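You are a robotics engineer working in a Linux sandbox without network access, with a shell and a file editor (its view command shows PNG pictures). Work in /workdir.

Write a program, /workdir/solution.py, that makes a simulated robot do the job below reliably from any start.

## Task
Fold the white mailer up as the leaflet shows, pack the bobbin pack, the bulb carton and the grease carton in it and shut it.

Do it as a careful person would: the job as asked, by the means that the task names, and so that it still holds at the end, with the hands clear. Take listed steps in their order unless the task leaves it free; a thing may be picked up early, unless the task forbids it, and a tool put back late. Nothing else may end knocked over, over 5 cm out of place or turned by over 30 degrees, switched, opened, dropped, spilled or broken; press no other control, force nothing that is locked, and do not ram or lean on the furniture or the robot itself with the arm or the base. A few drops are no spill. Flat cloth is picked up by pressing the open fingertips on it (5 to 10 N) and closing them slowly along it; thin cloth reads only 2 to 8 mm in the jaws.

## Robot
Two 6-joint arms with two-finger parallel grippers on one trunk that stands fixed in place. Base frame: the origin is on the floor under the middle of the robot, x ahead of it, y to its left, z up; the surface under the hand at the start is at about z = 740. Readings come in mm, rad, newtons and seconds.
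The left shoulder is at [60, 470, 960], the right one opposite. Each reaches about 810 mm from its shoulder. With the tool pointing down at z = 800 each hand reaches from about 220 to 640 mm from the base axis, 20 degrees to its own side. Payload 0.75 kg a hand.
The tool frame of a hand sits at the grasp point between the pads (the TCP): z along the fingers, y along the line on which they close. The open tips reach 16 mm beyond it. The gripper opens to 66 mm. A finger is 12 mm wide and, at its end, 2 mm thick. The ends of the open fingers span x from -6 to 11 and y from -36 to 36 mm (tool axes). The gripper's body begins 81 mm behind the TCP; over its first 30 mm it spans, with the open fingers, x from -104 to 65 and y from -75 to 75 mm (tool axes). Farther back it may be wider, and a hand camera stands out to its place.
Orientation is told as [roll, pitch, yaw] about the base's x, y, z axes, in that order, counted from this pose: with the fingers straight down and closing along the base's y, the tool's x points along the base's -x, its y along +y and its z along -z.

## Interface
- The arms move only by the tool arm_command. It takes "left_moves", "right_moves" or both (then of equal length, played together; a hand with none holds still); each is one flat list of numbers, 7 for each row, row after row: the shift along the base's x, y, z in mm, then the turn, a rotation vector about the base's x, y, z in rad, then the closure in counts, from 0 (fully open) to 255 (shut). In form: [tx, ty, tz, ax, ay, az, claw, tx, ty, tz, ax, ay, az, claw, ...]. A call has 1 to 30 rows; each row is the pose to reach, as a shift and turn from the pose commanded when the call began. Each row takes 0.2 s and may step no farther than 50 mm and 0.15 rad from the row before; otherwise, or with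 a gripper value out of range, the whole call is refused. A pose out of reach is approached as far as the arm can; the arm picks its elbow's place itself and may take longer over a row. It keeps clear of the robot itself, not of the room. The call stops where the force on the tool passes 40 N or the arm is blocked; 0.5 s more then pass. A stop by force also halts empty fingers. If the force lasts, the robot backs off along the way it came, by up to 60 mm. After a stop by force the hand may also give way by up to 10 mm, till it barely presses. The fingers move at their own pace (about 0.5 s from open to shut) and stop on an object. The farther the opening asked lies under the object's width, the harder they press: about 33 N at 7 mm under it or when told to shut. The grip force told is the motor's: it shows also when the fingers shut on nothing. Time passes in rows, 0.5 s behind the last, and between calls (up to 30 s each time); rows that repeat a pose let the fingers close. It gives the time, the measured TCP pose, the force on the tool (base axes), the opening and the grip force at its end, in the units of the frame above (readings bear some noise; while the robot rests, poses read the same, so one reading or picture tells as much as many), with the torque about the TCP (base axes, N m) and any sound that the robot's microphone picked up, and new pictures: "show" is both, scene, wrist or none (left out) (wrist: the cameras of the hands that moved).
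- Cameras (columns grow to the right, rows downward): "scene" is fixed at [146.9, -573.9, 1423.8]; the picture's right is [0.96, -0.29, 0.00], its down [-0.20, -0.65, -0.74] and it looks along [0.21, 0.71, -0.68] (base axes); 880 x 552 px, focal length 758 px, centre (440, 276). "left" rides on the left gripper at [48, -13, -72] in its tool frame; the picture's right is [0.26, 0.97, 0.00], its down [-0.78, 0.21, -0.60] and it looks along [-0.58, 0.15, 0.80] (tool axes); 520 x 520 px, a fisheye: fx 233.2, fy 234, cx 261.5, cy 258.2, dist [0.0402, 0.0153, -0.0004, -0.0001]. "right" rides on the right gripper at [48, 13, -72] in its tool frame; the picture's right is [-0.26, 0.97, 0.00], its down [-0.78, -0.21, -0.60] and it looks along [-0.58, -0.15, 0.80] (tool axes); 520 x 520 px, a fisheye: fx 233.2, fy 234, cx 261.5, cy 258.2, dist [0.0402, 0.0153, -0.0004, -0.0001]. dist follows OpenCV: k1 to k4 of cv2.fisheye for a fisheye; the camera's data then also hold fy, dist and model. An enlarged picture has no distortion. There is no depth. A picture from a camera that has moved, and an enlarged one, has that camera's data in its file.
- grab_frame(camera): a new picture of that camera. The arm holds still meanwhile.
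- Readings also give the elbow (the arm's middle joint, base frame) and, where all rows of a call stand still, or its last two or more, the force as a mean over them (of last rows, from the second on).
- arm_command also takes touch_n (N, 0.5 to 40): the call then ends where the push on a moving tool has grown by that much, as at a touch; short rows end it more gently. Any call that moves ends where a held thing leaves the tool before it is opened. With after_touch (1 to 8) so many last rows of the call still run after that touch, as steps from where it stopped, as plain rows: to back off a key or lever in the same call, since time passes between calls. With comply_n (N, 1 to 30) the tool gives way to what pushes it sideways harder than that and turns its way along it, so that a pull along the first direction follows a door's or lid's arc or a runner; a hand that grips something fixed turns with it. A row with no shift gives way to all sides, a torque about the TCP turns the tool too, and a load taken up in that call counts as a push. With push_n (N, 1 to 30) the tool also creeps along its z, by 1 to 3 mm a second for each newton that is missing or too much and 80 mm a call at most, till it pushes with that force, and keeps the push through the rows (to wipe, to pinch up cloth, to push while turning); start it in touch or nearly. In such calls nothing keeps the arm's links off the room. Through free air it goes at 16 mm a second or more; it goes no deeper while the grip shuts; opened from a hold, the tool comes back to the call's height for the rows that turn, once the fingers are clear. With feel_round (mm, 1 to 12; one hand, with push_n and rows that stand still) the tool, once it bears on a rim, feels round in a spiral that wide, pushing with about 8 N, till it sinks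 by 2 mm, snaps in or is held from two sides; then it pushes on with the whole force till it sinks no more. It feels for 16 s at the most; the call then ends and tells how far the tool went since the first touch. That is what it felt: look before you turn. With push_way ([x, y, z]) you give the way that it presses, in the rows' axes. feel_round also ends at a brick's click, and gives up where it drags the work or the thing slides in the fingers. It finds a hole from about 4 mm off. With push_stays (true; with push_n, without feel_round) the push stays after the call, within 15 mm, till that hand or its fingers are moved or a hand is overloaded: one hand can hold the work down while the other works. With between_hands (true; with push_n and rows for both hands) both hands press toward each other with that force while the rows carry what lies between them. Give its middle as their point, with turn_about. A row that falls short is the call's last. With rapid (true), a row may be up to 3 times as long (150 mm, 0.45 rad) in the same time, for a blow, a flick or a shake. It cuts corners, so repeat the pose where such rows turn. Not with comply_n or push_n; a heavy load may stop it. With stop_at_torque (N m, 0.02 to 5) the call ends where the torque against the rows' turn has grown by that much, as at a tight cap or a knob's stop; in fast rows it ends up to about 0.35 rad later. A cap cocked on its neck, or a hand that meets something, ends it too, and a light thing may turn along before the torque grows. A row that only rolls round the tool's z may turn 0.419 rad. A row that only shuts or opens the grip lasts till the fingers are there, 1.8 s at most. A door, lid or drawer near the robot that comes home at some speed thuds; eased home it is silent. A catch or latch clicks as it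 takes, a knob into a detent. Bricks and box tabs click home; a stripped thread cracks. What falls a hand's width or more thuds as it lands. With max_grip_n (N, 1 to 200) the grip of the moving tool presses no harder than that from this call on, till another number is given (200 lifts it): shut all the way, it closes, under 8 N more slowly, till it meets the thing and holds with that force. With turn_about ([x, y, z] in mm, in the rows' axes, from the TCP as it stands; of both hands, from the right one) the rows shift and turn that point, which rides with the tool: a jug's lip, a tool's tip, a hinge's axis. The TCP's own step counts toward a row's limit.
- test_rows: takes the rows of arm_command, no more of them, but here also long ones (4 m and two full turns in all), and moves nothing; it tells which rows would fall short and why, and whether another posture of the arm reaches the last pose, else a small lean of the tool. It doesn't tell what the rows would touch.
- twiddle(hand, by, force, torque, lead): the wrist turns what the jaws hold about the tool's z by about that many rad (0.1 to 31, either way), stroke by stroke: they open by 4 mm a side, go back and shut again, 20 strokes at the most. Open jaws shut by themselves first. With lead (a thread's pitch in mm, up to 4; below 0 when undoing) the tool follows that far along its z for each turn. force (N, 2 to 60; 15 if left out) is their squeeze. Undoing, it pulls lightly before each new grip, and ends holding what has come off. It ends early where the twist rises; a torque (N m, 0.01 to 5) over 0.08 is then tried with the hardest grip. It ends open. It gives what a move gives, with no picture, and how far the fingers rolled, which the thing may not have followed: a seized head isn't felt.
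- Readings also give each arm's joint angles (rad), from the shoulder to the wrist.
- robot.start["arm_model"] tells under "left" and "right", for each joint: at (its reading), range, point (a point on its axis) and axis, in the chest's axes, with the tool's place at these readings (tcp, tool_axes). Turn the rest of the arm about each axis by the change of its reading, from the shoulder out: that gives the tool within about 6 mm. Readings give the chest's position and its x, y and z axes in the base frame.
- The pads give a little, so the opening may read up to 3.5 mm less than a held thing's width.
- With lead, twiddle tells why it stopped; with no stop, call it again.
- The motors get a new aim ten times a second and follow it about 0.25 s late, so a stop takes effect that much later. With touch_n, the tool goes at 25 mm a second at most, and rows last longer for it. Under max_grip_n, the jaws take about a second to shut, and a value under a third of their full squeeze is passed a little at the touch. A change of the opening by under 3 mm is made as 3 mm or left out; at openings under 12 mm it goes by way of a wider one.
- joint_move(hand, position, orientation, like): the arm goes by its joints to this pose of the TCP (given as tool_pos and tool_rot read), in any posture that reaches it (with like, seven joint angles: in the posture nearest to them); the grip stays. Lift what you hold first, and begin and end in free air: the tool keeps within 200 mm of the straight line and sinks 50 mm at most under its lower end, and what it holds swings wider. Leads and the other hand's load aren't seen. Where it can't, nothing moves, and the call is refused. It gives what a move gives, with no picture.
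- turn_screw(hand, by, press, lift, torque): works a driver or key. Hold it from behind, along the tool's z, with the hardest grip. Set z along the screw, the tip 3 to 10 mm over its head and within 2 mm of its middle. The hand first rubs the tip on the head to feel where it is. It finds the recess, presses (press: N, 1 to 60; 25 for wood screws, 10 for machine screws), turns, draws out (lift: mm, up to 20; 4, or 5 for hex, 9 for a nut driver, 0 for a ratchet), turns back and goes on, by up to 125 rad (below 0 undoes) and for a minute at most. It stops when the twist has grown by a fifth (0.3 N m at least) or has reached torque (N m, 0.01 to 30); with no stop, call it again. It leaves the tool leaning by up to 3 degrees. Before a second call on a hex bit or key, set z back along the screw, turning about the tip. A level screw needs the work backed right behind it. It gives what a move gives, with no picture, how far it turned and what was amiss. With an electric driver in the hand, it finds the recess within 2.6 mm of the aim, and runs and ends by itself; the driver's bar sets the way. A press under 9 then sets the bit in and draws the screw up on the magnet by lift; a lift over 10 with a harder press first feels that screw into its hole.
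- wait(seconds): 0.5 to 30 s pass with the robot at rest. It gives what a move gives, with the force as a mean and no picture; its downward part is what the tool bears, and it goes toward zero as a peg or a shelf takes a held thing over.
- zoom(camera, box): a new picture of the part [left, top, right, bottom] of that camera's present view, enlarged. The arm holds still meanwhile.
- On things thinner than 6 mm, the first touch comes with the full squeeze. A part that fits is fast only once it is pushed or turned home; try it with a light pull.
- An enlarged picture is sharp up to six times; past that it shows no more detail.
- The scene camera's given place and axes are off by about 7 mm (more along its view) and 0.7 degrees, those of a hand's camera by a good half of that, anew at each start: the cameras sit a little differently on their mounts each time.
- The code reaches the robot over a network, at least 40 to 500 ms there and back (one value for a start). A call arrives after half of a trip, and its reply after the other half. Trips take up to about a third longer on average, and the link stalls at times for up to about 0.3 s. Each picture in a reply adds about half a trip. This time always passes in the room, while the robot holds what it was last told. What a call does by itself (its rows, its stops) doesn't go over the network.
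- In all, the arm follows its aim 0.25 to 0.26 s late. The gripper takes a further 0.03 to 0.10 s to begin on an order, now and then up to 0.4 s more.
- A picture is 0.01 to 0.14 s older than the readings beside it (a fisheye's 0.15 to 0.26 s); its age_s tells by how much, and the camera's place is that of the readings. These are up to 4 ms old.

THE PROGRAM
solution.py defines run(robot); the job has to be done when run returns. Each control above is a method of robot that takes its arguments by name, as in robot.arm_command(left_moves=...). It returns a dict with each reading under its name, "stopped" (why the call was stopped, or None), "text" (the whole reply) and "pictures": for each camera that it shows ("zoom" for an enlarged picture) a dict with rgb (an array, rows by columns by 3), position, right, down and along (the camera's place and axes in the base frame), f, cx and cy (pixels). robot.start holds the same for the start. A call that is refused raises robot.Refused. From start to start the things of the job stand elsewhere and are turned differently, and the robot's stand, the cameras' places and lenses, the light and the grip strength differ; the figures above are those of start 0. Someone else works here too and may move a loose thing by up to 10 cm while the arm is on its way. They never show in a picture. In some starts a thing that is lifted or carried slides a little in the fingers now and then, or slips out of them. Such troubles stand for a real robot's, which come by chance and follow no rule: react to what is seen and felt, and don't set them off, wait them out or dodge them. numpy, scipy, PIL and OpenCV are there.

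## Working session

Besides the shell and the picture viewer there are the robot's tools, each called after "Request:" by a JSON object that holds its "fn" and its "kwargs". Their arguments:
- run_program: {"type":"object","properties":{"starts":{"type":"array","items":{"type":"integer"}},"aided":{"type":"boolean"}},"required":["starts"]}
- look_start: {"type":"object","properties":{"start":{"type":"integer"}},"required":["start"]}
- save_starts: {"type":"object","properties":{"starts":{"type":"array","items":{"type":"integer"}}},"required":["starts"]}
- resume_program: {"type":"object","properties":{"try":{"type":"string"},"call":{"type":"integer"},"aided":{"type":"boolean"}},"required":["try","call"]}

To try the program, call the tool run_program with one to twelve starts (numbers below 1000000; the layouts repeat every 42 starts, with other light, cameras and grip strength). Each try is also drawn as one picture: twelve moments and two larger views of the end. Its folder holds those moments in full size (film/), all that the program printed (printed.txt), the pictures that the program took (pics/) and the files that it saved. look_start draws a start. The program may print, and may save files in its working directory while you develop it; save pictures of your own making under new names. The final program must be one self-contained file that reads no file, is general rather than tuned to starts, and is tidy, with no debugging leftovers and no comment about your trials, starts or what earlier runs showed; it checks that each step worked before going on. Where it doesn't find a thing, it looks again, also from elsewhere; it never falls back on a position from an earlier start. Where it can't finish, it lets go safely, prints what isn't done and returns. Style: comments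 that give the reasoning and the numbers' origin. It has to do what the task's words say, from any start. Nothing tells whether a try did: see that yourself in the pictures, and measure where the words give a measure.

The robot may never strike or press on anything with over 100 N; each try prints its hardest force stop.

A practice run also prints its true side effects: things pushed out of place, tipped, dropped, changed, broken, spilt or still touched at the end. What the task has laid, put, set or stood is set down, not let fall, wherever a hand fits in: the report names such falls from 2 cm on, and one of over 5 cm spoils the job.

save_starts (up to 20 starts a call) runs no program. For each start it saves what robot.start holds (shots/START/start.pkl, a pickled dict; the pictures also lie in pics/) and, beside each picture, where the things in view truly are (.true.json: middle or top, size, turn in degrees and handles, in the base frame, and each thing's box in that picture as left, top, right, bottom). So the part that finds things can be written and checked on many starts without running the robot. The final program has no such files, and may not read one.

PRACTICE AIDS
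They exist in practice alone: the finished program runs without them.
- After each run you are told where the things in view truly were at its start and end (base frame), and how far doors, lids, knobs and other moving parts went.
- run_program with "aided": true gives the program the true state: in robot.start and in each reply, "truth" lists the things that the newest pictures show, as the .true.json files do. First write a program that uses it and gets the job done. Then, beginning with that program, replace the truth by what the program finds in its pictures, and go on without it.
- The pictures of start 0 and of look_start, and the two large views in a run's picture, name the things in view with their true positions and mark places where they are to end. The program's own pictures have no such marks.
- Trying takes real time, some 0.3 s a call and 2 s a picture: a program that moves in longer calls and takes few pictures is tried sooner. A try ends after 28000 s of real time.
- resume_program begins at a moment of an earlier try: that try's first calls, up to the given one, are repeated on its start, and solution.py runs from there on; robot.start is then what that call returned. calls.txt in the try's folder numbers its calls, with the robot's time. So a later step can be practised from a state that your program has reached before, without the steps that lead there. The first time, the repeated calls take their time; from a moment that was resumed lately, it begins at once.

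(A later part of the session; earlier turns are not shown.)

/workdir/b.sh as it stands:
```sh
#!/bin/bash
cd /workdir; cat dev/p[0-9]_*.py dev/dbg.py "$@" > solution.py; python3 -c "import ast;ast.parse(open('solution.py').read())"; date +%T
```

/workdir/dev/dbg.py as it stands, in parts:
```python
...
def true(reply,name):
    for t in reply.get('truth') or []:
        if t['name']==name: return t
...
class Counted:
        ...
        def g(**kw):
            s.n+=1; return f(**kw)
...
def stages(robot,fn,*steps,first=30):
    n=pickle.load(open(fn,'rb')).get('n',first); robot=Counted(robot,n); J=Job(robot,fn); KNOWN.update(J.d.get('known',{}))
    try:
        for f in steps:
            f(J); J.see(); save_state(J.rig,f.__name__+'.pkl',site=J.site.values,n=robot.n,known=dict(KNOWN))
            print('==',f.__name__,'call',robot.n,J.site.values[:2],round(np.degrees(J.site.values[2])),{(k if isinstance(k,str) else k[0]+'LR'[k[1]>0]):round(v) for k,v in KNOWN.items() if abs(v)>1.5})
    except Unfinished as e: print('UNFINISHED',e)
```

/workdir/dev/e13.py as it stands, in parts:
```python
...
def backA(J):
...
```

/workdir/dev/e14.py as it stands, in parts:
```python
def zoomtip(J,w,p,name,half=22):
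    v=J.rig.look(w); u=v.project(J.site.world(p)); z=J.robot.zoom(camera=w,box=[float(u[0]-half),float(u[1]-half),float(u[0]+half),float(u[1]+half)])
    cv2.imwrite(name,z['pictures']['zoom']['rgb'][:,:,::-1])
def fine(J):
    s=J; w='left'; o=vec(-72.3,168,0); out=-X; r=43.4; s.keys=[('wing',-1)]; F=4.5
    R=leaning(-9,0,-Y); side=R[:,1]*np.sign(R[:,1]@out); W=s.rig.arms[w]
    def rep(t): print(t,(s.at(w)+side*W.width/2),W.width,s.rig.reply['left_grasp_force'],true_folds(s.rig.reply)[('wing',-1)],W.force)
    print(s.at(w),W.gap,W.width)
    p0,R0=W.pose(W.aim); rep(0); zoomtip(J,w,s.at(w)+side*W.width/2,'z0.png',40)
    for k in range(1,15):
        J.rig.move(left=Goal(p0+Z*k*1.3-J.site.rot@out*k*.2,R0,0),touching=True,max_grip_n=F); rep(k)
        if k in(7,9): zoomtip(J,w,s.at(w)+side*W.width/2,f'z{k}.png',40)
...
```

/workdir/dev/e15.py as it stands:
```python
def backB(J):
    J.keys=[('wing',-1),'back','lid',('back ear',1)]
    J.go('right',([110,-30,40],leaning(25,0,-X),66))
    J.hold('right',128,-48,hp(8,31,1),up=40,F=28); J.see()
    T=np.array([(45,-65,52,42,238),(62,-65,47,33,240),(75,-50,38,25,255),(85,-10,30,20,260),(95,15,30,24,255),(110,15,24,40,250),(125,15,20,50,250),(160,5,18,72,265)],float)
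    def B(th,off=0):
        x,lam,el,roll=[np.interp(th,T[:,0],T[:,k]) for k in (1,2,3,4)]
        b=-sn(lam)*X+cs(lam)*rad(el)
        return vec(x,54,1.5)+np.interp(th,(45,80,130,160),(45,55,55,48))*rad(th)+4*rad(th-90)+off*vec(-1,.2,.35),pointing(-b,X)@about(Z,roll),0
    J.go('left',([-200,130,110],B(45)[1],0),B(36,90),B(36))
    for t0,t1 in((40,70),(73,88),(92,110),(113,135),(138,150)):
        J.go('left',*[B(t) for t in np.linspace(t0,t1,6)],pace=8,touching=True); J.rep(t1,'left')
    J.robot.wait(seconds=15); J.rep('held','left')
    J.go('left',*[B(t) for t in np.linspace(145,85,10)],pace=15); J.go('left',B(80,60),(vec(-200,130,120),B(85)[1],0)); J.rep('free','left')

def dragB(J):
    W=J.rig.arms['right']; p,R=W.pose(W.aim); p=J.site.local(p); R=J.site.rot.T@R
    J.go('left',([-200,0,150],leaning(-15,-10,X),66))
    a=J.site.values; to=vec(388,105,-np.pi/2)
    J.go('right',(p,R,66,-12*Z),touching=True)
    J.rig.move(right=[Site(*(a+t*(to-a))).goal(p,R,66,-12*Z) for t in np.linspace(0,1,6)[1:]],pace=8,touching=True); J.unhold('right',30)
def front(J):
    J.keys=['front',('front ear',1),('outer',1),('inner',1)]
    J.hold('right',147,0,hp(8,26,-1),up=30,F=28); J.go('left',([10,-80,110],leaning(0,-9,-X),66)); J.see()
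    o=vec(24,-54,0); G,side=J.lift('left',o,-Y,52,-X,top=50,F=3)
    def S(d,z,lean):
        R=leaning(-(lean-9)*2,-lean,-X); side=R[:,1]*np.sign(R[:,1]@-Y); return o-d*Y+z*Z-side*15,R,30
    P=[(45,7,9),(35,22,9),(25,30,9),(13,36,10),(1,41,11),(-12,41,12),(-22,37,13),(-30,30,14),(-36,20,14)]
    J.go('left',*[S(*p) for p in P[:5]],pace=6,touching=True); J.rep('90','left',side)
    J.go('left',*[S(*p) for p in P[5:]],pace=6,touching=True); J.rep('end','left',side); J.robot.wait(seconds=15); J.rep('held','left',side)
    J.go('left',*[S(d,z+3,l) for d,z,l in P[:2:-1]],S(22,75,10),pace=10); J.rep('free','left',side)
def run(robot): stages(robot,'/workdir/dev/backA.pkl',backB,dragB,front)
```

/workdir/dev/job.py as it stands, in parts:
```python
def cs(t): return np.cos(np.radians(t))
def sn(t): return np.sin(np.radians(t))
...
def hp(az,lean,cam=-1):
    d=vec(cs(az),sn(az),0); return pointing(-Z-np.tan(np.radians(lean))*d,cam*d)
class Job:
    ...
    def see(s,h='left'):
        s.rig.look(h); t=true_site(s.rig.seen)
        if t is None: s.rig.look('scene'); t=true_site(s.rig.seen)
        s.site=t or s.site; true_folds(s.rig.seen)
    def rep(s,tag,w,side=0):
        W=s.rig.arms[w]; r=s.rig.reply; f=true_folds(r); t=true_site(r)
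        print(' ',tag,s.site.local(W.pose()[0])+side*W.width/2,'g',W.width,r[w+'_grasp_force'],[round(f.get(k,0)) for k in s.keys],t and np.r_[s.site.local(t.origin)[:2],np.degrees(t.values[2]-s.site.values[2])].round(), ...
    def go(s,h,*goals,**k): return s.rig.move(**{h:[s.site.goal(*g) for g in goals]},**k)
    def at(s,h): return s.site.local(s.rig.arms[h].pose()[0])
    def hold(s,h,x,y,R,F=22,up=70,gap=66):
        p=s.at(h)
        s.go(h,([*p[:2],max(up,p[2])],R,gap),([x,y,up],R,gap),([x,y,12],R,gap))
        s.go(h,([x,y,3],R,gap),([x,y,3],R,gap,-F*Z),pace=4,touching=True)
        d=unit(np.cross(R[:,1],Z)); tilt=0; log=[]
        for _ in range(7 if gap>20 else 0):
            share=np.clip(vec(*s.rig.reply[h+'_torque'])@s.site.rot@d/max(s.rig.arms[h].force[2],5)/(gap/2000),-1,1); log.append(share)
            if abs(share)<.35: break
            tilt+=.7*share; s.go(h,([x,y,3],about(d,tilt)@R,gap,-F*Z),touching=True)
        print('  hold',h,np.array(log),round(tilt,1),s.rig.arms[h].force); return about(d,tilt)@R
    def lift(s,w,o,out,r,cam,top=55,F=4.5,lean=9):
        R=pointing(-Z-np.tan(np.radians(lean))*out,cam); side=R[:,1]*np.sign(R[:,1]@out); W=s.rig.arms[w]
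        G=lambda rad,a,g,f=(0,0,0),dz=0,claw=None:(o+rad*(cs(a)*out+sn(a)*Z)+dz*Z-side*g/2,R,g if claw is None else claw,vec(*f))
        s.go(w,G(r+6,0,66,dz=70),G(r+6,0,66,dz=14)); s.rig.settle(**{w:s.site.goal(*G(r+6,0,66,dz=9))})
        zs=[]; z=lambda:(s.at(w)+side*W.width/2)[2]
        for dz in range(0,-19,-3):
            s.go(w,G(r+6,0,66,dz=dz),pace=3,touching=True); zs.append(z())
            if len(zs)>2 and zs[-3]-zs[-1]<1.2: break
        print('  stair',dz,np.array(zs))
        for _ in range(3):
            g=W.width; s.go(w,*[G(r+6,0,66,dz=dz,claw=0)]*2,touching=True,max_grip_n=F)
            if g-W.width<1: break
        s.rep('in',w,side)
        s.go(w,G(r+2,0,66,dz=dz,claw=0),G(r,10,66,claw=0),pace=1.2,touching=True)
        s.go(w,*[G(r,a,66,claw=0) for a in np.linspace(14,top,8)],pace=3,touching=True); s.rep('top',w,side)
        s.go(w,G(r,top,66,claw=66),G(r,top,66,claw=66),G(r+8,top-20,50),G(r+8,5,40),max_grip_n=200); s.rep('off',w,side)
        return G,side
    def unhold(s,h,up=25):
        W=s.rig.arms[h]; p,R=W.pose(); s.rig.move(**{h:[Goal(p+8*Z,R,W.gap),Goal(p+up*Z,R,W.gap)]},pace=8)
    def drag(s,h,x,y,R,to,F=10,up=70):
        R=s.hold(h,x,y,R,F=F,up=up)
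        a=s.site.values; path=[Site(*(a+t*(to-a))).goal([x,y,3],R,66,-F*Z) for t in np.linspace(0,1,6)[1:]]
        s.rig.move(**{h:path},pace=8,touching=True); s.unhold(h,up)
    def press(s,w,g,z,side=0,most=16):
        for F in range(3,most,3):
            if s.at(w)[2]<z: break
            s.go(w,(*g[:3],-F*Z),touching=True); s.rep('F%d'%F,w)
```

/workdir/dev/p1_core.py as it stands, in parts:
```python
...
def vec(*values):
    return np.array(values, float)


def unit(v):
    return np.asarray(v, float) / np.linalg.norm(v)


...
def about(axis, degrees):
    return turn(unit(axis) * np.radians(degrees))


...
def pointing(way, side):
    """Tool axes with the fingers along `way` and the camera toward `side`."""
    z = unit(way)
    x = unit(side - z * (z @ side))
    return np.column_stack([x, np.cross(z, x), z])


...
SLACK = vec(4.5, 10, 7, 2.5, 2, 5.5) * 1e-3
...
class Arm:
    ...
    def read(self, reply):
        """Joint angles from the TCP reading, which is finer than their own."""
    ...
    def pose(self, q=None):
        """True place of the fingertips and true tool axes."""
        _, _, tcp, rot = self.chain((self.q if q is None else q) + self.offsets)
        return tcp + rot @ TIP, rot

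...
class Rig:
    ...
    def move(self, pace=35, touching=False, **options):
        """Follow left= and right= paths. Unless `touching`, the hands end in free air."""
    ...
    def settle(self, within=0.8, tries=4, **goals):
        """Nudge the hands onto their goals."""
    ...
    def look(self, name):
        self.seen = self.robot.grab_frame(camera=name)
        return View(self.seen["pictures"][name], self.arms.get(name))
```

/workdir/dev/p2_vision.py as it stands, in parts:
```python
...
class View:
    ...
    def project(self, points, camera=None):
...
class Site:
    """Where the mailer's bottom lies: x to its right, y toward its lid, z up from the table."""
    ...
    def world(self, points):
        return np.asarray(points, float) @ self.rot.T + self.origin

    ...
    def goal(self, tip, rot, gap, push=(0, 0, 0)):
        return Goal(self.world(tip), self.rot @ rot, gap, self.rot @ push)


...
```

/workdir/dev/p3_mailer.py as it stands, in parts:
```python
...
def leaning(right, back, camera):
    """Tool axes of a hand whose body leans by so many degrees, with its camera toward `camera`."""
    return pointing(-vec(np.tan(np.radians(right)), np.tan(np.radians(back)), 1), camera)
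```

Request:
{"fn": "resume_program", "kwargs": {"try": "011_start39", "call": 30, "aided": true}}

```text
start 39: the program ran to its end; ended at 115 s after 45 calls; force stops 0; side effects: none; picture: runs/040_start39/film.png
truly, at the start (base frame, mm): white mailer middle [320.0, 115.0, 741.0], turned -90.0 degrees; bobbin pack middle [511.0, -94.0, 748.0], turned -104.0 degrees; white mailer inside top [324.0, 115.0, 743.0], turned -90.0 degrees; bulb carton middle [423.0, -125.0, 753.0], turned 169.0 degrees; grease carton middle [324.0, -195.0, 750.0], turned -52.0 degrees; white mailer left back ear middle [399.0, 219.0, 741.0], turned to 0.0 degrees (shut 90.0, open 0.0); white mailer back wall middle [400.0, 115.0, 741.0], turned to -0.0 degrees (shut 90.0, open 0.0); white mailer left outer wall middle [319.0, 225.0, 741.0], turned to -0.0 degrees (shut 90.0, open 0.0); white mailer left lid wing middle [480.0, 207.0, 741.0], turned to 0.0 degrees (shut 90.0, open 0.0); white mailer left wall top middle [319.0, 255.0, 741.0], turned to 0.0 degrees (shut 90.0, open 0.0); white mailer lid middle [479.0, 115.0, 741.0], turned to -0.0 degrees (shut 90.0, open 0.0); white mailer left inner wall middle [319.0, 284.0, 741.0], turned to 0.0 degrees (shut 90.0, open 0.0); white mailer left front ear middle [240.0, 218.0, 741.0], turned to -0.0 degrees (shut 90.0, open 0.0); white mailer front wall middle [239.0, 115.0, 741.0], turned to -0.0 degrees (shut 90.0, open 0.0); white mailer right back ear middle [399.0, 12.0, 741.0], turned to 0.0 degrees (shut 90.0, open 0.0); white mailer right lid wing middle [480.0, 24.0, 741.0], turned to 0.0 degrees (shut 90.0, open 0.0)
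truly, at the end (base frame, mm): white mailer middle [314.0, 86.0, 742.0], turned -89.0 degrees; bobbin pack middle [511.0, -94.0, 748.0], turned -104.0 degrees; white mailer inside top [318.0, 86.0, 743.0], turned -89.0 degrees; bulb carton middle [417.0, -146.0, 753.0], turned 175.0 degrees; grease carton middle [324.0, -195.0, 750.0], turned -52.0 degrees; white mailer right back ear middle [394.0, -17.0, 742.0], turned to 0.1 degrees (shut 90.0, open 0.0); white mailer right inner wall middle [316.0, -83.0, 742.0], turned to -0.0 degrees (shut 90.0, open 0.0); white mailer right lid wing middle [475.0, -3.0, 742.0], turned to 0.1 degrees (shut 90.0, open 0.0); white mailer right wall top middle [315.0, -54.0, 742.0], turned to -0.0 degrees (shut 90.0, open 0.0); white mailer right outer wall middle [315.0, -24.0, 742.0], turned to 0.0 degrees (shut 90.0, open 0.0); white mailer left inner wall middle [312.0, 255.0, 742.0], turned to 0.0 degrees (shut 90.0, open 0.0); white mailer left wall top middle [312.0, 226.0, 741.0], turned to -0.0 degrees (shut 90.0, open 0.0); white mailer left outer wall middle [312.0, 196.0, 741.0], turned to -0.0 degrees (shut 90.0, open 0.0); white mailer back wall middle [394.0, 87.0, 741.0], turned to -0.0 degrees (shut 90.0, open 0.0); white mailer lid middle [473.0, 88.0, 742.0], turned to 0.0 degrees (shut 90.0, open 0.0); white mailer left back ear middle [391.0, 190.0, 742.0], turned to 0.0 degrees (shut 90.0, open 0.0)
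truly, parts that move: white mailer left back ear turns from 90 (shut) to 0 (open) degrees: 0 at the start, 0 to 0 on the way, 0 at the end; white mailer back wall turns from 90 (shut) to 0 (open) degrees: -0 at the start, -0 to -0 on the way, -0 at the end; white mailer left outer wall turns from 90 (shut) to 0 (open) degrees: -0 at the start, -0 to 0.4 on the way, -0 at the end; white mailer left lid wing turns from 90 (shut) to 0 (open) degrees: 0 at the start, 0 to 0 on the way, 0 at the end; white mailer left wall top turns from 90 (shut) to 0 (open) degrees: 0 at the start, 0 to 0 on the way, -0 at the end; white mailer lid turns from 90 (shut) to 0 (open) degrees: -0 at the start, -0 to -0 on the way, 0 at the end; white mailer left inner wall turns from 90 (shut) to 0 (open) degrees: 0 at the start, 0 to 0 on the way, 0 at the end; white mailer left front ear turns from 90 (shut) to 0 (open) degrees: -0 at the start, -0 to -0 on the way, -0 at the end
== <lambda> call 32 [320. 115.] -90 {}
lean 0 66
  hold right [-0.7  0.6  0.3] -0.1 [ 3.2  7.  19.2]
    10 [ 2.6 -1.5 -0.2] [ 2. -1.] [-17.4   7.3  14.7]
    20 [11.5 -4.3  0.1] [11. -5.] [-15.8   5.9  14.6]
    30 [18.6 -5.9 -0.2] [17. -6.] [-15.9   5.2  14.8]
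    40 [28.4 -7.5 -0.1] [27. -8.] [-16.3   4.   13.7]
lean 30 66
  hold right [-0.8  0.2] -0.6 [-0.4  0.8 16.9]
    10 [-3.4  1.9 -0. ] [-3.   1.1] [15.3 -7.6 25.4]
    20 [-12.7   5.9  -0.1] [-12.9   5.2] [14.4 -6.9 25.8]
    30 [-22.    8.7  -0.3] [-21.9   8.4] [15.6 -5.5 25. ]
    40 [-29.7  10.3  -0.2] [-29.8  10.5] [14.9 -4.8 23.8]
lean 15 0
  hold right [] 0 [ 2.1  1.6 16.3]
    10 [ 5.2 -2.3  0.1] [ 5. -2.] [-13.9   6.6  12.9]
    20 [12.2 -4.5  0.2] [11. -4.] [-14.2   4.8  14.1]
    30 [21.  -6.4  0.2] [19. -6.] [-14.6   4.7  12.3]
    40 [30.6 -8.   0.1] [27. -8.] [-13.4   4.2  12.5]
table
  hold right [] 0 [ 3.   4.3 28.5]
    10 [ -3.3 -16.  -10.2] [0. 0.] [-13.6   7.7  18. ]
    20 [ -2.1 -17.2 -10.3] [0. 0.] [-17.6  16.2  14.5]
    30 [  2.1 -20.6 -10.4] [0. 0.] [-16.3  18.7  15.7]
    40 [  6.2 -24.7 -10.3] [0. 0.] [-15.6  19.5  15. ]
air
    10 [1.1 8.  1. ] [0. 0.] [ 7.6 -8.2  2. ]
    20 [ 1.5 17.1 -0.1] [0. 0.] [ 7.1 -8.5  2.4]
== fr call 75 [314.  86.] -89 {}
```

```bash
cd /workdir && python3 - <<'EOF'
s=open('dev/job.py').read()
s=s.replace("def hold(s,h,x,y,R,F=22,up=70,gap=66):","def hold(s,h,x,y,R,F=22,up=70,gap=66,load=(0,0,0)):")
s=s.replace("""        print('  hold',h,np.array(log),round(tilt,1),s.rig.arms[h].force); return about(d,tilt)@R
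""","""        R=about(d,tilt)@R; print('  hold',h,np.array(log),round(tilt,1),s.rig.arms[h].force)
        if np.any(load): s.go(h,([x,y,3],about(np.cross(Z,load),.14*np.linalg.norm(load))@R,gap,-F*Z),touching=True); print('  biased',vec(*s.rig.reply[h+'_torque'])@s.site.rot,s.rig.arms[h].force)
        return R
""")
i=s.index("    def drag("); j=s.index("    def press(")
s=s[:i]+'''    def drag(s,h,x,y,R,to,F=20,up=70):
        R=s.hold(h,x,y,R,F=F,up=up); a=s.site.values; W=s.rig.arms[h]
        path=[Site(*(a+t*(to-a))).goal([x,y,3],R,66,-F*Z) for t in np.linspace(0,1,7)]
        drag=.4*F*unit(path[-1].tip-path[0].tip); path=[g._replace(push=g.push+drag) for g in path]
        s.rig.move(**{h:path},pace=8,touching=True); print('  drag miss',W.pose()[0]-path[-1].tip); s.unhold(h,up)
'''+s[j:]
open('dev/job.py','w').write(s)
s=open('dev/e15.py').read()
s=s.replace("hp(8,31,1),up=40,F=28)","hp(8,31,1),up=40,F=28,load=-5*Y)").replace("(138,150))","(138,152))")
i=s.index("def dragB"); j=s.index("def front")
s=s[:i]+'''def dragB(J):
    J.unhold('right',15); J.go('left',([-200,0,150],leaning(-15,-10,X),66))
    J.drag('right',122,-10,hp(8,31,1),vec(388,105,-np.pi/2),up=20)
'''+s[j:]
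s=s.replace("J.hold('right',147,0,hp(8,26,-1),up=30,F=28)","J.hold('right',105,-2,hp(5,31,-1),up=30,F=28,load=7*Y)").replace("leaning(0,-9,-X),66)","leaning(0,-9,X),66)").replace("52,-X,top=50,F=3)","52,X,top=50,F=4.5)")
s=s.replace("R=leaning(-(lean-9)*2,-lean,-X)","R=leaning(-(lean-9)*2,-lean,X)")
s=s.replace("""J.rep('90','left',side)
""","""J.rep('90','left',side)
    J.go('left',*[S(*p) for p in P[3:0:-1]],pace=10,touching=True)
    J.unhold('right',15); J.hold('right',147,0,hp(5,30,-1),up=15,F=28,load=4*Y); J.see()
    J.go('left',*[S(*p) for p in P[2:5]],pace=6,touching=True); J.rep('90','left',side)
""")
open('dev/e15.py','w').write(s)
EOF
./b.sh dev/job.py dev/e15.py
```

```text
01:01:52
```

Request:
{"fn": "resume_program", "kwargs": {"try": "032_start39", "call": 62, "aided": true}}

```text
start 39: the program ran to its end; ended at 314 s after 61 calls; force stops 0; side effects: parcel right inner is still touched; picture: runs/041_start39/film.png
truly, at the start (base frame, mm): white mailer middle [320.0, 115.0, 741.0], turned -90.0 degrees; bobbin pack middle [511.0, -94.0, 748.0], turned -104.0 degrees; white mailer inside top [324.0, 115.0, 743.0], turned -90.0 degrees; bulb carton middle [423.0, -125.0, 753.0], turned 169.0 degrees; grease carton middle [324.0, -195.0, 750.0], turned -52.0 degrees; white mailer left back ear middle [399.0, 219.0, 741.0], turned to 0.0 degrees (shut 90.0, open 0.0); white mailer back wall middle [400.0, 115.0, 741.0], turned to -0.0 degrees (shut 90.0, open 0.0); white mailer left outer wall middle [319.0, 225.0, 741.0], turned to -0.0 degrees (shut 90.0, open 0.0); white mailer left lid wing middle [480.0, 207.0, 741.0], turned to 0.0 degrees (shut 90.0, open 0.0); white mailer left wall top middle [319.0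, 255.0, 741.0], turned to 0.0 degrees (shut 90.0, open 0.0); white mailer lid middle [479.0, 115.0, 741.0], turned to -0.0 degrees (shut 90.0, open 0.0); white mailer left inner wall middle [319.0, 284.0, 741.0], turned to 0.0 degrees (shut 90.0, open 0.0); white mailer left front ear middle [240.0, 218.0, 741.0], turned to -0.0 degrees (shut 90.0, open 0.0); white mailer front wall middle [239.0, 115.0, 741.0], turned to -0.0 degrees (shut 90.0, open 0.0); white mailer right back ear middle [399.0, 12.0, 741.0], turned to 0.0 degrees (shut 90.0, open 0.0); white mailer right lid wing middle [480.0, 24.0, 741.0], turned to 0.0 degrees (shut 90.0, open 0.0)
truly, at the end (base frame, mm): white mailer middle [372.0, 112.0, 742.0], turned -91.0 degrees; bobbin pack middle [511.0, -94.0, 748.0], turned -104.0 degrees; white mailer inside top [376.0, 112.0, 743.0], turned -91.0 degrees; bulb carton middle [423.0, -125.0, 753.0], turned 169.0 degrees; grease carton middle [324.0, -195.0, 750.0], turned -52.0 degrees; white mailer right inner wall middle [370.0, -57.0, 741.0], turned to 0.7 degrees (shut 90.0, open 0.0); white mailer right wall top middle [370.0, -27.0, 741.0], turned to -0.5 degrees (shut 90.0, open 0.0); white mailer right outer wall middle [371.0, 2.0, 742.0], turned to -0.1 degrees (shut 90.0, open 0.0); white mailer right back ear middle [431.0, 8.0, 766.0], turned to -1.3 degrees (shut 90.0, open 0.0); white mailer front wall middle [292.0, 113.0, 742.0], turned to 0.0 degrees (shut 90.0, open 0.0); white mailer right front ear middle [292.0, 10.0, 742.0], turned to 1.3 degrees (shut 90.0, open 0.0); white mailer right lid wing middle [450.0, 20.0, 845.0], turned to 0.2 degrees (shut 90.0, open 0.0); white mailer back wall middle [432.0, 112.0, 767.0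], turned to 76.3 degrees (shut 90.0, open 0.0); white mailer lid middle [450.0, 112.0, 844.0], turned to 0.4 degrees (shut 90.0, open 0.0); white mailer left front ear middle [294.0, 217.0, 742.0], turned to 0.1 degrees (shut 90.0, open 0.0); white mailer left lid wing middle [437.0, 196.0, 849.0], turned to 51.3 degrees (shut 90.0, open 0.0)
truly, parts that move: white mailer left back ear turns from 90 (shut) to 0 (open) degrees: 0 at the start, -1.4 to 0.1 on the way, -1.3 at the end; white mailer back wall turns from 90 (shut) to 0 (open) degrees: -0 at the start, -0 to 135.5 on the way, 76.3 at the end; white mailer left outer wall turns from 90 (shut) to 0 (open) degrees: -0 at the start, -0 to -0 on the way, 0 at the end; white mailer left lid wing turns from 90 (shut) to 0 (open) degrees: 0 at the start, 0 to 51.6 on the way, 51.3 at the end; white mailer left wall top turns from 90 (shut) to 0 (open) degrees: 0 at the start, 0 to 0 on the way, -0 at the end; white mailer lid turns from 90 (shut) to 0 (open) degrees: -0 at the start, -0.1 to 0.5 on the way, 0.4 at the end; white mailer left inner wall turns from 90 (shut) to 0 (open) degrees: 0 at the start, 0 to 0 on the way, 0 at the end; white mailer left front ear turns from 90 (shut) to 0 (open) degrees: -0 at the start, -0 to 0.1 on the way, 0.1 at the end
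  hold right [-1.  -0.9  0.5 -0.2] -1.0 [ 2.   2.3 23.1]
  biased [-0.5 -0.1  0.4] [ 3.3  1.4 23.9]
  70 [-56.   78.2  49.8] g 0.0 25.6 [52, 60, 0, -1] [ 1. -2.  1.] 
  88 [-4.2 63.2 55.6] g 0.0 25.4 [52, 79, 0, -2] [ 1. -4.  2.] 
  110 [14.1 44.4 52.3] g 0.0 26.0 [52, 94, 0, -2] [  0. -11.   5.] 
  135 [13.2 23.1 43.8] g 0.0 26.2 [52, 119, 0, -2] [  0. -11.   5.] 
  152 [13.1 15.1 33.2] g 0.0 26.0 [52, 136, 0, -2] [  0. -11.   5.] 
  held [13.1 15.1 33.2] g 0.0 26.0 [52, 136, 0, -2] [  0. -11.   5.] 
  free [-201.   127.7  119.9] g 0.0 25.8 [51, 79, 0, -1] [  0. -11.   5.] 
== backB call 82 [300. 115.] -81 {'back': 79, 'wingL': 51}
  hold right [ 0.8 -0.4  0.3] 0.3 [ 3.4  3.6 19.8]
  drag miss [-16.1  10.1   2.7]
== dragB call 93 [368. 113.] -89 {'back': 77, 'wingL': 51}
  hold right [-0.2] 0 [-2.7 -3.4 21.4]
  biased [ 0.5  0.4 -0.2] [-4.1 -3.1 21.1]
  stair -6 [-1.5 -1.9 -2. ]
  in [  25.7 -109.9   -2.2] g 36.5 2.9 [0, 0, 0, 0] [0. 0. 0.] 
  top [ 23.  -57.2  42. ] g 0.6 0.0 [0, 1, 0, 0] [-1.  3. -1.] 
  off [  24.1 -113.8    4.3] g 40.0 0.0 [0, 1, 0, 0] [-1.  3. -1.] 
  90 [ 23.2 -56.4  39.7] g 30.1 0.0 [0, 1, 0, 0] [-1.  3. -1.] 
  hold right [-0.4  0. ] -0.3 [-3.  -1.  19.4]
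  biased [ 0.4  0.3 -0.1] [-2.6 -1.4 19.2]
  90 [ 22.6 -57.1  39.2] g 30.1 0.0 [0, 1, 0, 0] [0. 0. 0.] 
  end [ 24.2 -19.4  20.7] g 30.1 0.0 [0, 1, 0, 1] [0. 0. 0.] 
  held [ 24.2 -19.4  20.7] g 30.1 0.0 [0, 1, 0, 1] [0. 0. 0.] 
  free [ 23.5 -78.   72.6] g 30.1 0.1 [0, 1, 0, 1] [0. 0. 0.] 
== front call 123 [372. 112.] -91 {'back': 76, 'wingL': 51}
```

```bash
cd /workdir && cp runs/041_start39/dragB.pkl dev/ && cat > dev/e16.py <<'EOF'
def pre(J):
    J.hold('right',105,-2,hp(5,31,-1),up=30,F=28,load=7*Y); J.go('left',([10,-80,110],leaning(0,-9,X),66)); J.see()
def fine(J):
    s=J; w='left'; o=vec(24,-54,0); out=-Y; r=52; F=4.5; lean=9; s.keys=['front']
    R=pointing(-Z-np.tan(np.radians(lean))*out,X); side=R[:,1]*np.sign(R[:,1]@out); W=s.rig.arms[w]
    G=lambda rad,a,g,f=(0,0,0),dz=0,claw=None:(o+rad*(cs(a)*out+sn(a)*Z)+dz*Z-side*g/2,R,g if claw is None else claw,vec(*f))
    def rep(t): print(t,s.at(w)+side*W.width/2,W.width,s.rig.reply['left_grasp_force'],true(s.rig.reply,'white mailer front wall')['now'],s.site.rot.T@W.force,(W.lag/SLACK).round(1))
    s.go(w,G(r+6,0,66,dz=70),G(r+6,0,66,dz=14)); s.rig.settle(**{w:s.site.goal(*G(r+6,0,66,dz=9))})
    for dz in (0,-3,-6): s.go(w,G(r+6,0,66,dz=dz),pace=3,touching=True); rep(dz)
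    for _ in range(3): s.go(w,*[G(r+6,0,66,dz=dz,claw=0)]*2,touching=True,max_grip_n=F); rep('c')
    s.go(w,G(r+2,0,66,dz=dz,claw=0),pace=1.2,touching=True); rep('in')
    a,b=G(r+2,0,66,dz=dz,claw=0),G(r,10,66,claw=0)
    for k in range(1,11):
        s.go(w,(a[0]+(b[0]-a[0])*k/10,R,0),pace=2,touching=True); rep(k)
def run(robot): stages(robot,'/workdir/dev/dragB.pkl',pre,fine)
EOF
./b.sh dev/job.py dev/e16.py
```

```text
01:05:36
```

Request:
{"fn": "resume_program", "kwargs": {"try": "041_start39", "call": 93, "aided": true}}

```text
start 39: the program ran to its end; ended at 278 s after 30 calls; force stops 0; side effects: parcel front is still touched; parcel right side is still touched; picture: runs/042_start39/film.png
truly, at the start (base frame, mm): white mailer middle [320.0, 115.0, 741.0], turned -90.0 degrees; bobbin pack middle [511.0, -94.0, 748.0], turned -104.0 degrees; white mailer inside top [324.0, 115.0, 743.0], turned -90.0 degrees; bulb carton middle [423.0, -125.0, 753.0], turned 169.0 degrees; grease carton middle [324.0, -195.0, 750.0], turned -52.0 degrees; white mailer left back ear middle [399.0, 219.0, 741.0], turned to 0.0 degrees (shut 90.0, open 0.0); white mailer back wall middle [400.0, 115.0, 741.0], turned to -0.0 degrees (shut 90.0, open 0.0); white mailer left outer wall middle [319.0, 225.0, 741.0], turned to -0.0 degrees (shut 90.0, open 0.0); white mailer left lid wing middle [480.0, 207.0, 741.0], turned to 0.0 degrees (shut 90.0, open 0.0); white mailer left wall top middle [319.0, 255.0, 741.0], turned to 0.0 degrees (shut 90.0, open 0.0); white mailer lid middle [479.0, 115.0, 741.0], turned to -0.0 degrees (shut 90.0, open 0.0); white mailer left inner wall middle [319.0, 284.0, 741.0], turned to 0.0 degrees (shut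 90.0, open 0.0); white mailer left front ear middle [240.0, 218.0, 741.0], turned to -0.0 degrees (shut 90.0, open 0.0); white mailer front wall middle [239.0, 115.0, 741.0], turned to -0.0 degrees (shut 90.0, open 0.0); white mailer right back ear middle [399.0, 12.0, 741.0], turned to 0.0 degrees (shut 90.0, open 0.0); white mailer right lid wing middle [480.0, 24.0, 741.0], turned to 0.0 degrees (shut 90.0, open 0.0)
truly, at the end (base frame, mm): white mailer middle [372.0, 114.0, 745.0], turned -90.0 degrees; bobbin pack middle [511.0, -94.0, 748.0], turned -104.0 degrees; white mailer inside top [376.0, 113.0, 746.0], turned -90.0 degrees; bulb carton middle [423.0, -125.0, 753.0], turned 169.0 degrees; grease carton middle [324.0, -195.0, 750.0], turned -52.0 degrees; white mailer right outer wall middle [372.0, 4.0, 741.0], turned to 2.2 degrees (shut 90.0, open 0.0); white mailer right wall top middle [372.0, -26.0, 741.0], turned to 1.2 degrees (shut 90.0, open 0.0); white mailer front wall middle [292.0, 113.0, 747.0], turned to 4.9 degrees (shut 90.0, open 0.0); white mailer right inner wall middle [372.0, -56.0, 742.0], turned to -0.0 degrees (shut 90.0, open 0.0); white mailer right back ear middle [432.0, 9.0, 765.0], turned to -1.4 degrees (shut 90.0, open 0.0); white mailer right front ear middle [293.0, 10.0, 744.0], turned to 1.7 degrees (shut 90.0, open 0.0); white mailer right lid wing middle [450.0, 19.0, 845.0], turned to 0.2 degrees (shut 90.0, open 0.0); white mailer left front ear middle [292.0, 217.0, 751.0], turned to 0.1 degrees (shut 90.0, open 0.0); white mailer back wall middle [432.0, 113.0, 771.0], turned to 76.6 degrees (shut 90.0, open 0.0); white mailer left outer wall middle [372.0, 223.0, 749.0], turned to -0.0 degrees (shut 90.0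, open 0.0); white mailer lid middle [450.0, 110.0, 847.0], turned to 0.5 degrees (shut 90.0, open 0.0)
truly, parts that move: white mailer left back ear turns from 90 (shut) to 0 (open) degrees: 0 at the start, -1.4 to 0.1 on the way, -1.4 at the end; white mailer back wall turns from 90 (shut) to 0 (open) degrees: -0 at the start, -0 to 135.5 on the way, 76.6 at the end; white mailer left outer wall turns from 90 (shut) to 0 (open) degrees: -0 at the start, -0 to -0 on the way, -0 at the end; white mailer left lid wing turns from 90 (shut) to 0 (open) degrees: 0 at the start, 0 to 51.6 on the way, 51.4 at the end; white mailer left wall top turns from 90 (shut) to 0 (open) degrees: 0 at the start, 0 to 0 on the way, -0 at the end; white mailer lid turns from 90 (shut) to 0 (open) degrees: -0 at the start, -0.1 to 0.5 on the way, 0.5 at the end; white mailer left inner wall turns from 90 (shut) to 0 (open) degrees: 0 at the start, 0 to 0 on the way, 0 at the end; white mailer left front ear turns from 90 (shut) to 0 (open) degrees: -0 at the start, -0 to 0.1 on the way, 0.1 at the end
  hold right [-0.3] 0 [-2.4 -2.7 22.3]
  biased [ 0.6  0.2 -0.1] [-4.6 -3.6 22.5]
== pre call 100 [368. 113.] -89 {'back': 77, 'wingL': 51}
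0 [  24.3 -111.4   -0.2] 65.3 0.0 0.0 [2.5 1.9 2.4] [ 0.3  1.   1.  -1.  -1.   1. ]
-3 [  24.1 -111.7   -1.7] 65.3 0.1 0.0 [-0.5 -1.   8.5] [ 0.3  1.   0.9 -1.  -1.   1. ]
-6 [  24.1 -111.7   -1.8] 65.3 0.0 0.0 [-4.8 -2.5 13. ] [ 0.3  1.   0.7 -1.  -1.   1. ]
c [  25.  -109.1   -2.1] 39.0 2.4 0.0 [-5.9 -6.6 15.5] [ 0.3  1.   0.7 -1.  -1.   1. ]
c [  25.5 -108.6   -2. ] 35.8 3.1 0.0 [-4.8 -5.4 14.6] [ 0.3  1.   0.7 -1.  -1.   1. ]
c [  25.7 -107.1   -2.1] 32.6 3.1 0.0 [-4.7 -6.8 12.9] [ 0.3  1.   0.7 -1.  -1.   1. ]
in [  26.2 -105.7   -2.2] 30.4 3.7 -0.0 [ -9.8 -10.6  11.8] [-1.  1. -1.  1.  1. -1.]
1 [  26.3 -105.8   -2.2] 30.7 3.4 -0.0 [-5.4 -9.3  0.6] [-1. -1. -1.  1.  1. -1.]
2 [  26.2 -105.8   -2.2] 30.7 4.0 -0.0 [-4.6 -8.8 -2.4] [-1. -1. -1.  1.  1. -1.]
3 [  26.1 -105.5   -1.9] 30.4 3.0 -0.0 [-4.7 -9.6 -3.8] [-1. -1. -1.  1.  1. -1.]
4 [  25.9 -105.3   -1.8] 30.4 3.4 0.1 [-2.3 -7.9 -3.8] [-1. -1. -1.  1.  1. -1.]
5 [  25.6 -104.7   -1.5] 30.4 2.8 0.2 [-0.9 -6.9 -6.2] [-1. -1. -1.  1.  1. -1.]
6 [  25.1 -104.3   -0.5] 30.4 3.3 1.2 [ 0.4 -5.9 -6.9] [-1. -1. -1.  1.  1. -1.]
7 [  24.8 -104.1    1. ] 30.4 2.9 2.5 [-1.  -6.6 -7.3] [-1. -1. -1.  1.  1. -1.]
8 [  24.4 -103.4    2. ] 30.4 2.9 3.4 [-0.1 -7.1 -6.7] [-1. -1. -1.  1.  1. -1.]
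9 [  24.1 -103.1    2.9] 30.4 2.8 4.0 [ 0.2 -6.1 -7.7] [-1. -1. -1.  1.  1. -1.]
10 [  24.  -102.8    4.4] 30.4 3.3 4.9 [ 0.8 -6.6 -6.5] [-1. -1. -1.  1.  1. -1.]
== fine call 123 [372. 114.] -90 {'front': 5, 'back': 77, 'outerR': 2, 'wingL': 51, 'front earR': 2}
```

```bash
cd /workdir && cp runs/042_start39/pre.pkl dev/prefront.pkl && python3 - <<'EOF'
s=open('dev/job.py').read()
i=s.index("        for _ in range(3):\n            g=W.width"); j=s.index("        return G,side")
s=s[:i]+'''        for _ in range(2): s.go(w,*[G(r+6,0,66,dz=dz,claw=0)]*2,touching=True,max_grip_n=F)
        s.rep('in',w,side); z0=zs[-1]; rr=r+2
        s.go(w,G(rr,0,66,dz=dz,claw=0),pace=1.2,touching=True)
        while z()<z0+4 and dz<16:
            dz+=1.5; rr=max(rr-.8,r-5); s.go(w,G(rr,0,66,dz=dz,claw=0),touching=True)
        s.rep('eased %.0f'%dz,w,side); a0=np.degrees(dz/r)+5
        s.go(w,*[G(r-5,a,66,claw=0) for a in np.linspace(a0,top,8)],pace=3,touching=True); s.rep('top',w,side)
        s.go(w,G(r-5,top,66,claw=66),G(r-5,top,66,claw=66),G(r+8,top-25,50),G(r+8,5,40),max_grip_n=200); s.rep('off',w,side)
'''+s[j:]
open('dev/job.py','w').write(s)
s=open('dev/e15.py').read()
s=s.replace("""    J.hold('right',105,-2,hp(5,31,-1),up=30,F=28,load=7*Y); J.go('left',([10,-80,110],leaning(0,-9,X),66)); J.see()
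""","").replace("top=50","top=62").replace("stages(robot,'/workdir/dev/backA.pkl',backB,dragB,front)","stages(robot,'/workdir/dev/prefront.pkl',front)")
open('dev/e17.py','w').write(s)
EOF
./b.sh dev/job.py dev/e17.py
```

```text
01:09:18
```

Request:
{"fn": "resume_program", "kwargs": {"try": "042_start39", "call": 100, "aided": true}}

```text
start 39: the program ran to its end; ended at 322 s after 37 calls; force stops 0; side effects: parcel right inner is still touched; picture: runs/043_start39/film.png
truly, at the start (base frame, mm): white mailer middle [320.0, 115.0, 741.0], turned -90.0 degrees; bobbin pack middle [511.0, -94.0, 748.0], turned -104.0 degrees; white mailer inside top [324.0, 115.0, 743.0], turned -90.0 degrees; bulb carton middle [423.0, -125.0, 753.0], turned 169.0 degrees; grease carton middle [324.0, -195.0, 750.0], turned -52.0 degrees; white mailer left back ear middle [399.0, 219.0, 741.0], turned to 0.0 degrees (shut 90.0, open 0.0); white mailer back wall middle [400.0, 115.0, 741.0], turned to -0.0 degrees (shut 90.0, open 0.0); white mailer left outer wall middle [319.0, 225.0, 741.0], turned to -0.0 degrees (shut 90.0, open 0.0); white mailer left lid wing middle [480.0, 207.0, 741.0], turned to 0.0 degrees (shut 90.0, open 0.0); white mailer left wall top middle [319.0, 255.0, 741.0], turned to 0.0 degrees (shut 90.0, open 0.0); white mailer lid middle [479.0, 115.0, 741.0], turned to -0.0 degrees (shut 90.0, open 0.0); white mailer left inner wall middle [319.0, 284.0, 741.0], turned to 0.0 degrees (shut 90.0, open 0.0); white mailer left front ear middle [240.0, 218.0, 741.0], turned to -0.0 degrees (shut 90.0, open 0.0); white mailer front wall middle [239.0, 115.0, 741.0], turned to -0.0 degrees (shut 90.0, open 0.0); white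 mailer right back ear middle [399.0, 12.0, 741.0], turned to 0.0 degrees (shut 90.0, open 0.0); white mailer right lid wing middle [480.0, 24.0, 741.0], turned to 0.0 degrees (shut 90.0, open 0.0)
truly, at the end (base frame, mm): white mailer middle [376.0, 111.0, 742.0], turned -92.0 degrees; bobbin pack middle [511.0, -94.0, 748.0], turned -104.0 degrees; white mailer inside top [380.0, 111.0, 743.0], turned -92.0 degrees; bulb carton middle [423.0, -125.0, 753.0], turned 169.0 degrees; grease carton middle [324.0, -195.0, 750.0], turned -52.0 degrees; white mailer right inner wall middle [371.0, -58.0, 741.0], turned to 0.7 degrees (shut 90.0, open 0.0); white mailer right wall top middle [372.0, -29.0, 741.0], turned to -0.5 degrees (shut 90.0, open 0.0); white mailer right outer wall middle [373.0, 1.0, 742.0], turned to -0.1 degrees (shut 90.0, open 0.0); white mailer right back ear middle [434.0, 6.0, 766.0], turned to -1.3 degrees (shut 90.0, open 0.0); white mailer front wall middle [296.0, 114.0, 742.0], turned to 0.0 degrees (shut 90.0, open 0.0); white mailer right front ear middle [294.0, 10.0, 742.0], turned to 1.3 degrees (shut 90.0, open 0.0); white mailer right lid wing middle [453.0, 18.0, 845.0], turned to 0.2 degrees (shut 90.0, open 0.0); white mailer back wall middle [437.0, 109.0, 767.0], turned to 76.3 degrees (shut 90.0, open 0.0); white mailer lid middle [455.0, 109.0, 844.0], turned to 0.4 degrees (shut 90.0, open 0.0); white mailer left front ear middle [300.0, 217.0, 742.0], turned to 0.1 degrees (shut 90.0, open 0.0); white mailer left lid wing middle [443.0, 193.0, 849.0], turned to 51.3 degrees (shut 90.0, open 0.0)
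truly, parts that move: white mailer left back ear turns from 90 (shut) to 0 (open) degrees: 0 at the start, -1.3 to 0 on the way, -1.3 at the end; white mailer back wall turns from 90 (shut) to 0 (open) degrees: -0 at the start, -0 to 76.7 on the way, 76.3 at the end; white mailer left outer wall turns from 90 (shut) to 0 (open) degrees: -0 at the start, -0.2 to -0 on the way, 0 at the end; white mailer left lid wing turns from 90 (shut) to 0 (open) degrees: 0 at the start, 0 to 51.4 on the way, 51.3 at the end; white mailer left wall top turns from 90 (shut) to 0 (open) degrees: 0 at the start, 0 to 0 on the way, 0 at the end; white mailer lid turns from 90 (shut) to 0 (open) degrees: -0 at the start, -0 to 0.5 on the way, 0.4 at the end; white mailer left inner wall turns from 90 (shut) to 0 (open) degrees: 0 at the start, 0 to 0 on the way, 0 at the end; white mailer left front ear turns from 90 (shut) to 0 (open) degrees: -0 at the start, -0 to 0.1 on the way, 0.1 at the end
  stair -9 [ 2.3 -1.3 -1.7 -1.7]
  in [  27.2 -105.9   -2.1] g 28.2 3.7 [0, 0, 0, 0] [0. 0. 0.] 
  eased 6 [ 23.9 -99.3   2.3] g 28.2 3.5 [4, 0, 1, 0] [ 0.  8. -2.] 
  top [ 21.9 -43.6  46.1] g 0.0 7.1 [0, 1, 0, 0] [ 0. 10. -2.] 
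  off [  25.  -113.7    6.9] g 39.7 0.1 [0, 1, 0, 0] [ 0. 10. -2.] 
  90 [ 23.  -55.5  40.1] g 30.1 0.1 [0, 1, 0, 0] [ 0. 10. -2.] 
  hold right [-0.7  0. ] -0.5 [-3.1 -1.8 19.1]
  biased [ 0.5  0.2 -0.1] [-4.2 -2.9 20.8]
  90 [ 22.8 -55.6  39.2] g 30.1 0.1 [0, 1, 0, 0] [0. 0. 0.] 
  end [ 23.  -18.9  20.9] g 30.1 0.2 [0, 1, 0, 1] [0. 0. 0.] 
  held [ 23.  -18.9  20.9] g 30.1 0.2 [0, 1, 0, 1] [0. 0. 0.] 
  free [ 23.3 -76.8  74.9] g 30.1 0.2 [0, 1, 0, 1] [0. 0. 0.] 
== front call 137 [376. 111.] -92 {'back': 76, 'wingL': 51}
```

```bash
cd /workdir && cat > dev/e16.py <<'EOF'
def fine(J):
    s=J; w='left'; o=vec(24,-54,0); out=-Y; r=52; F=4.5; lean=9; s.keys=['front']
    R=pointing(-Z-np.tan(np.radians(lean))*out,X); side=R[:,1]*np.sign(R[:,1]@out); W=s.rig.arms[w]
    G=lambda rad,a,g,f=(0,0,0),dz=0,claw=None:(o+rad*(cs(a)*out+sn(a)*Z)+dz*Z-side*g/2,R,g if claw is None else claw,vec(*f))
    def rep(t):
        m=true(s.rig.reply,'white mailer'); print(round(t),s.at(w)+side*W.width/2,W.width,s.rig.reply['left_grasp_force'],true(s.rig.reply,'white mailer front wall')['now'],m['tilt'],m['centre'],s.site.rot.T@W.force,s.at('right'))
    s.go(w,G(r+6,0,66,dz=70),G(r+6,0,66,dz=14)); s.rig.settle(**{w:s.site.goal(*G(r+6,0,66,dz=9))})
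    for dz in (0,-3,-6): s.go(w,G(r+6,0,66,dz=dz),pace=3,touching=True)
    for _ in range(2): s.go(w,*[G(r+6,0,66,dz=dz,claw=0)]*2,touching=True,max_grip_n=F)
    s.go(w,G(r+2,0,66,dz=dz,claw=0),pace=1.2,touching=True); rep(0)
    s.go(w,G(r-3,0,66,dz=6,claw=0),pace=1,touching=True); rep(0)
    for a in range(11,50,4):
        s.go(w,G(r-3,a,66,claw=0),pace=2,touching=True); rep(a)
def run(robot): stages(robot,'/workdir/dev/prefront.pkl',fine)
EOF
./b.sh dev/job.py dev/e16.py
```

```text
01:11:29
```

Request:
{"fn": "resume_program", "kwargs": {"try": "042_start39", "call": 100, "aided": true}}

```text
start 39: the program ran to its end; ended at 283 s after 23 calls; force stops 0; side effects: parcel right side is still touched; picture: runs/044_start39/film.png
truly, at the start (base frame, mm): white mailer middle [320.0, 115.0, 741.0], turned -90.0 degrees; bobbin pack middle [511.0, -94.0, 748.0], turned -104.0 degrees; white mailer inside top [324.0, 115.0, 743.0], turned -90.0 degrees; bulb carton middle [423.0, -125.0, 753.0], turned 169.0 degrees; grease carton middle [324.0, -195.0, 750.0], turned -52.0 degrees; white mailer left back ear middle [399.0, 219.0, 741.0], turned to 0.0 degrees (shut 90.0, open 0.0); white mailer back wall middle [400.0, 115.0, 741.0], turned to -0.0 degrees (shut 90.0, open 0.0); white mailer left outer wall middle [319.0, 225.0, 741.0], turned to -0.0 degrees (shut 90.0, open 0.0); white mailer left lid wing middle [480.0, 207.0, 741.0], turned to 0.0 degrees (shut 90.0, open 0.0); white mailer left wall top middle [319.0, 255.0, 741.0], turned to 0.0 degrees (shut 90.0, open 0.0); white mailer lid middle [479.0, 115.0, 741.0], turned to -0.0 degrees (shut 90.0, open 0.0); white mailer left inner wall middle [319.0, 284.0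, 741.0], turned to 0.0 degrees (shut 90.0, open 0.0); white mailer left front ear middle [240.0, 218.0, 741.0], turned to -0.0 degrees (shut 90.0, open 0.0); white mailer front wall middle [239.0, 115.0, 741.0], turned to -0.0 degrees (shut 90.0, open 0.0); white mailer right back ear middle [399.0, 12.0, 741.0], turned to 0.0 degrees (shut 90.0, open 0.0); white mailer right lid wing middle [480.0, 24.0, 741.0], turned to 0.0 degrees (shut 90.0, open 0.0)
truly, at the end (base frame, mm): white mailer middle [373.0, 113.0, 742.0], turned -90.0 degrees; bobbin pack middle [511.0, -94.0, 748.0], turned -104.0 degrees; white mailer inside top [377.0, 113.0, 743.0], turned -90.0 degrees; bulb carton middle [423.0, -125.0, 753.0], turned 169.0 degrees; grease carton middle [324.0, -195.0, 750.0], turned -52.0 degrees; white mailer right outer wall middle [373.0, 3.0, 741.0], turned to -0.0 degrees (shut 90.0, open 0.0); white mailer right wall top middle [373.0, -27.0, 741.0], turned to 1.2 degrees (shut 90.0, open 0.0); white mailer right inner wall middle [373.0, -56.0, 742.0], turned to -0.0 degrees (shut 90.0, open 0.0); white mailer front wall middle [293.0, 114.0, 742.0], turned to -0.0 degrees (shut 90.0, open 0.0); white mailer right back ear middle [433.0, 10.0, 766.0], turned to -1.3 degrees (shut 90.0, open 0.0); white mailer right front ear middle [294.0, 10.0, 742.0], turned to 1.4 degrees (shut 90.0, open 0.0); white mailer right lid wing middle [451.0, 22.0, 845.0], turned to 0.2 degrees (shut 90.0, open 0.0); white mailer back wall middle [434.0, 113.0, 768.0], turned to 76.6 degrees (shut 90.0, open 0.0); white mailer left front ear middle [295.0, 217.0, 742.0], turned to 0.1 degrees (shut 90.0, open 0.0); white mailer lid middle [451.0, 113.0, 844.0], turned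 to 0.5 degrees (shut 90.0, open 0.0); white mailer left outer wall middle [374.0, 223.0, 742.0], turned to 0.0 degrees (shut 90.0, open 0.0)
truly, parts that move: white mailer left back ear turns from 90 (shut) to 0 (open) degrees: 0 at the start, 0 to 0 on the way, 0 at the end; white mailer back wall turns from 90 (shut) to 0 (open) degrees: -0 at the start, -0 to 76.6 on the way, 76.6 at the end; white mailer left outer wall turns from 90 (shut) to 0 (open) degrees: -0 at the start, -0 to -0 on the way, 0 at the end; white mailer left lid wing turns from 90 (shut) to 0 (open) degrees: 0 at the start, 0 to 51.4 on the way, 51.4 at the end; white mailer left wall top turns from 90 (shut) to 0 (open) degrees: 0 at the start, 0 to 0 on the way, 0 at the end; white mailer lid turns from 90 (shut) to 0 (open) degrees: -0 at the start, -0 to 0.5 on the way, 0.5 at the end; white mailer left inner wall turns from 90 (shut) to 0 (open) degrees: 0 at the start, 0 to 0 on the way, 0 at the end; white mailer left front ear turns from 90 (shut) to 0 (open) degrees: -0 at the start, -0 to 0.1 on the way, 0.1 at the end
0 [  25.3 -105.6   -2.2] 32.3 2.8 -0.0 0 [368.0, 113.0, 742.0] [-11.1 -11.5   8.8] [103.1  -2.6   4.6]
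0 [  24.6 -104.3    2.5] 32.3 2.8 3.7 1 [370.0, 113.0, 743.0] [-2.3 -8.7 -6.3] [103.4  -2.1   4.8]
11 [  24.1 -103.1    6.5] 32.3 2.9 6.5 2 [371.0, 113.0, 745.0] [-1.6 -7.7 -7.8] [103.7  -1.5   4.8]
15 [  23.4 -101.8    9. ] 32.3 2.9 9.4 3 [372.0, 113.0, 745.0] [-3.5 -7.3 -7.6] [103.6  -1.3   4.9]
19 [  23.5 -101.1   11.3] 32.3 3.4 11.3 3 [373.0, 113.0, 745.0] [-3.  -6.5 -8.3] [103.6  -1.2   4.9]
23 [ 23.6 -73.9  24.6] 15.4 0.2 -0.0 0 [373.0, 113.0, 742.0] [-0.5 -1.  -3.5] [103.6  -1.1   4.9]
27 [ 24.2 -66.1  28.5] 1.0 0.1 -0.0 0 [373.0, 113.0, 742.0] [ 0.6 -0.3 -6. ] [103.6  -1.1   4.9]
31 [ 23.7 -65.3  31. ] 1.0 0.1 -0.0 0 [373.0, 113.0, 742.0] [-0.5 -0.7 -5.9] [103.6  -1.1   4.9]
35 [ 23.8 -62.7  33.7] 1.0 0.0 -0.0 0 [373.0, 113.0, 742.0] [-0.8 -2.7 -5. ] [103.6  -1.1   4.9]
39 [ 23.3 -61.4  36. ] 1.0 0.1 -0.0 0 [373.0, 113.0, 742.0] [-1.2 -1.2 -5.3] [103.6  -1.1   4.9]
43 [ 24.6 -58.5  38.6] 1.0 0.1 -0.0 0 [373.0, 113.0, 742.0] [ 0.4 -0.9 -4.6] [103.6  -1.1   4.9]
47 [ 24.  -56.7  41. ] 1.0 0.1 -0.0 0 [373.0, 113.0, 742.0] [-1.1 -1.7 -5.6] [103.6  -1.1   4.9]
== fine call 123 [373. 113.] -90 {'back': 77, 'wingL': 51}
```

```bash
cd /workdir && python3 - <<'EOF'
s=open('dev/e16.py').read()
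s=s.replace("for a in range(11,50,4):","zoomtip(J,w,s.at(w)+side*W.width/2,'z0.png',40)\n    for a in (11,15,19,20,21,22,23):").replace("touching=True); rep(a)","touching=True); rep(a); zoomtip(J,w,s.at(w)+side*W.width/2,f'z{a}.png',40)")
s='''def zoomtip(J,w,p,name,half=22):
    v=J.rig.look(w); u=v.project(J.site.world(p)); z=J.robot.zoom(camera=w,box=[float(u[0]-half),float(u[1]-half),float(u[0]+half),float(u[1]+half)])
    cv2.imwrite(name,z['pictures']['zoom']['rgb'][:,:,::-1])
'''+s
open('dev/e16.py','w').write(s)
EOF
./b.sh dev/job.py dev/e16.py
```

```text
01:13:34
```

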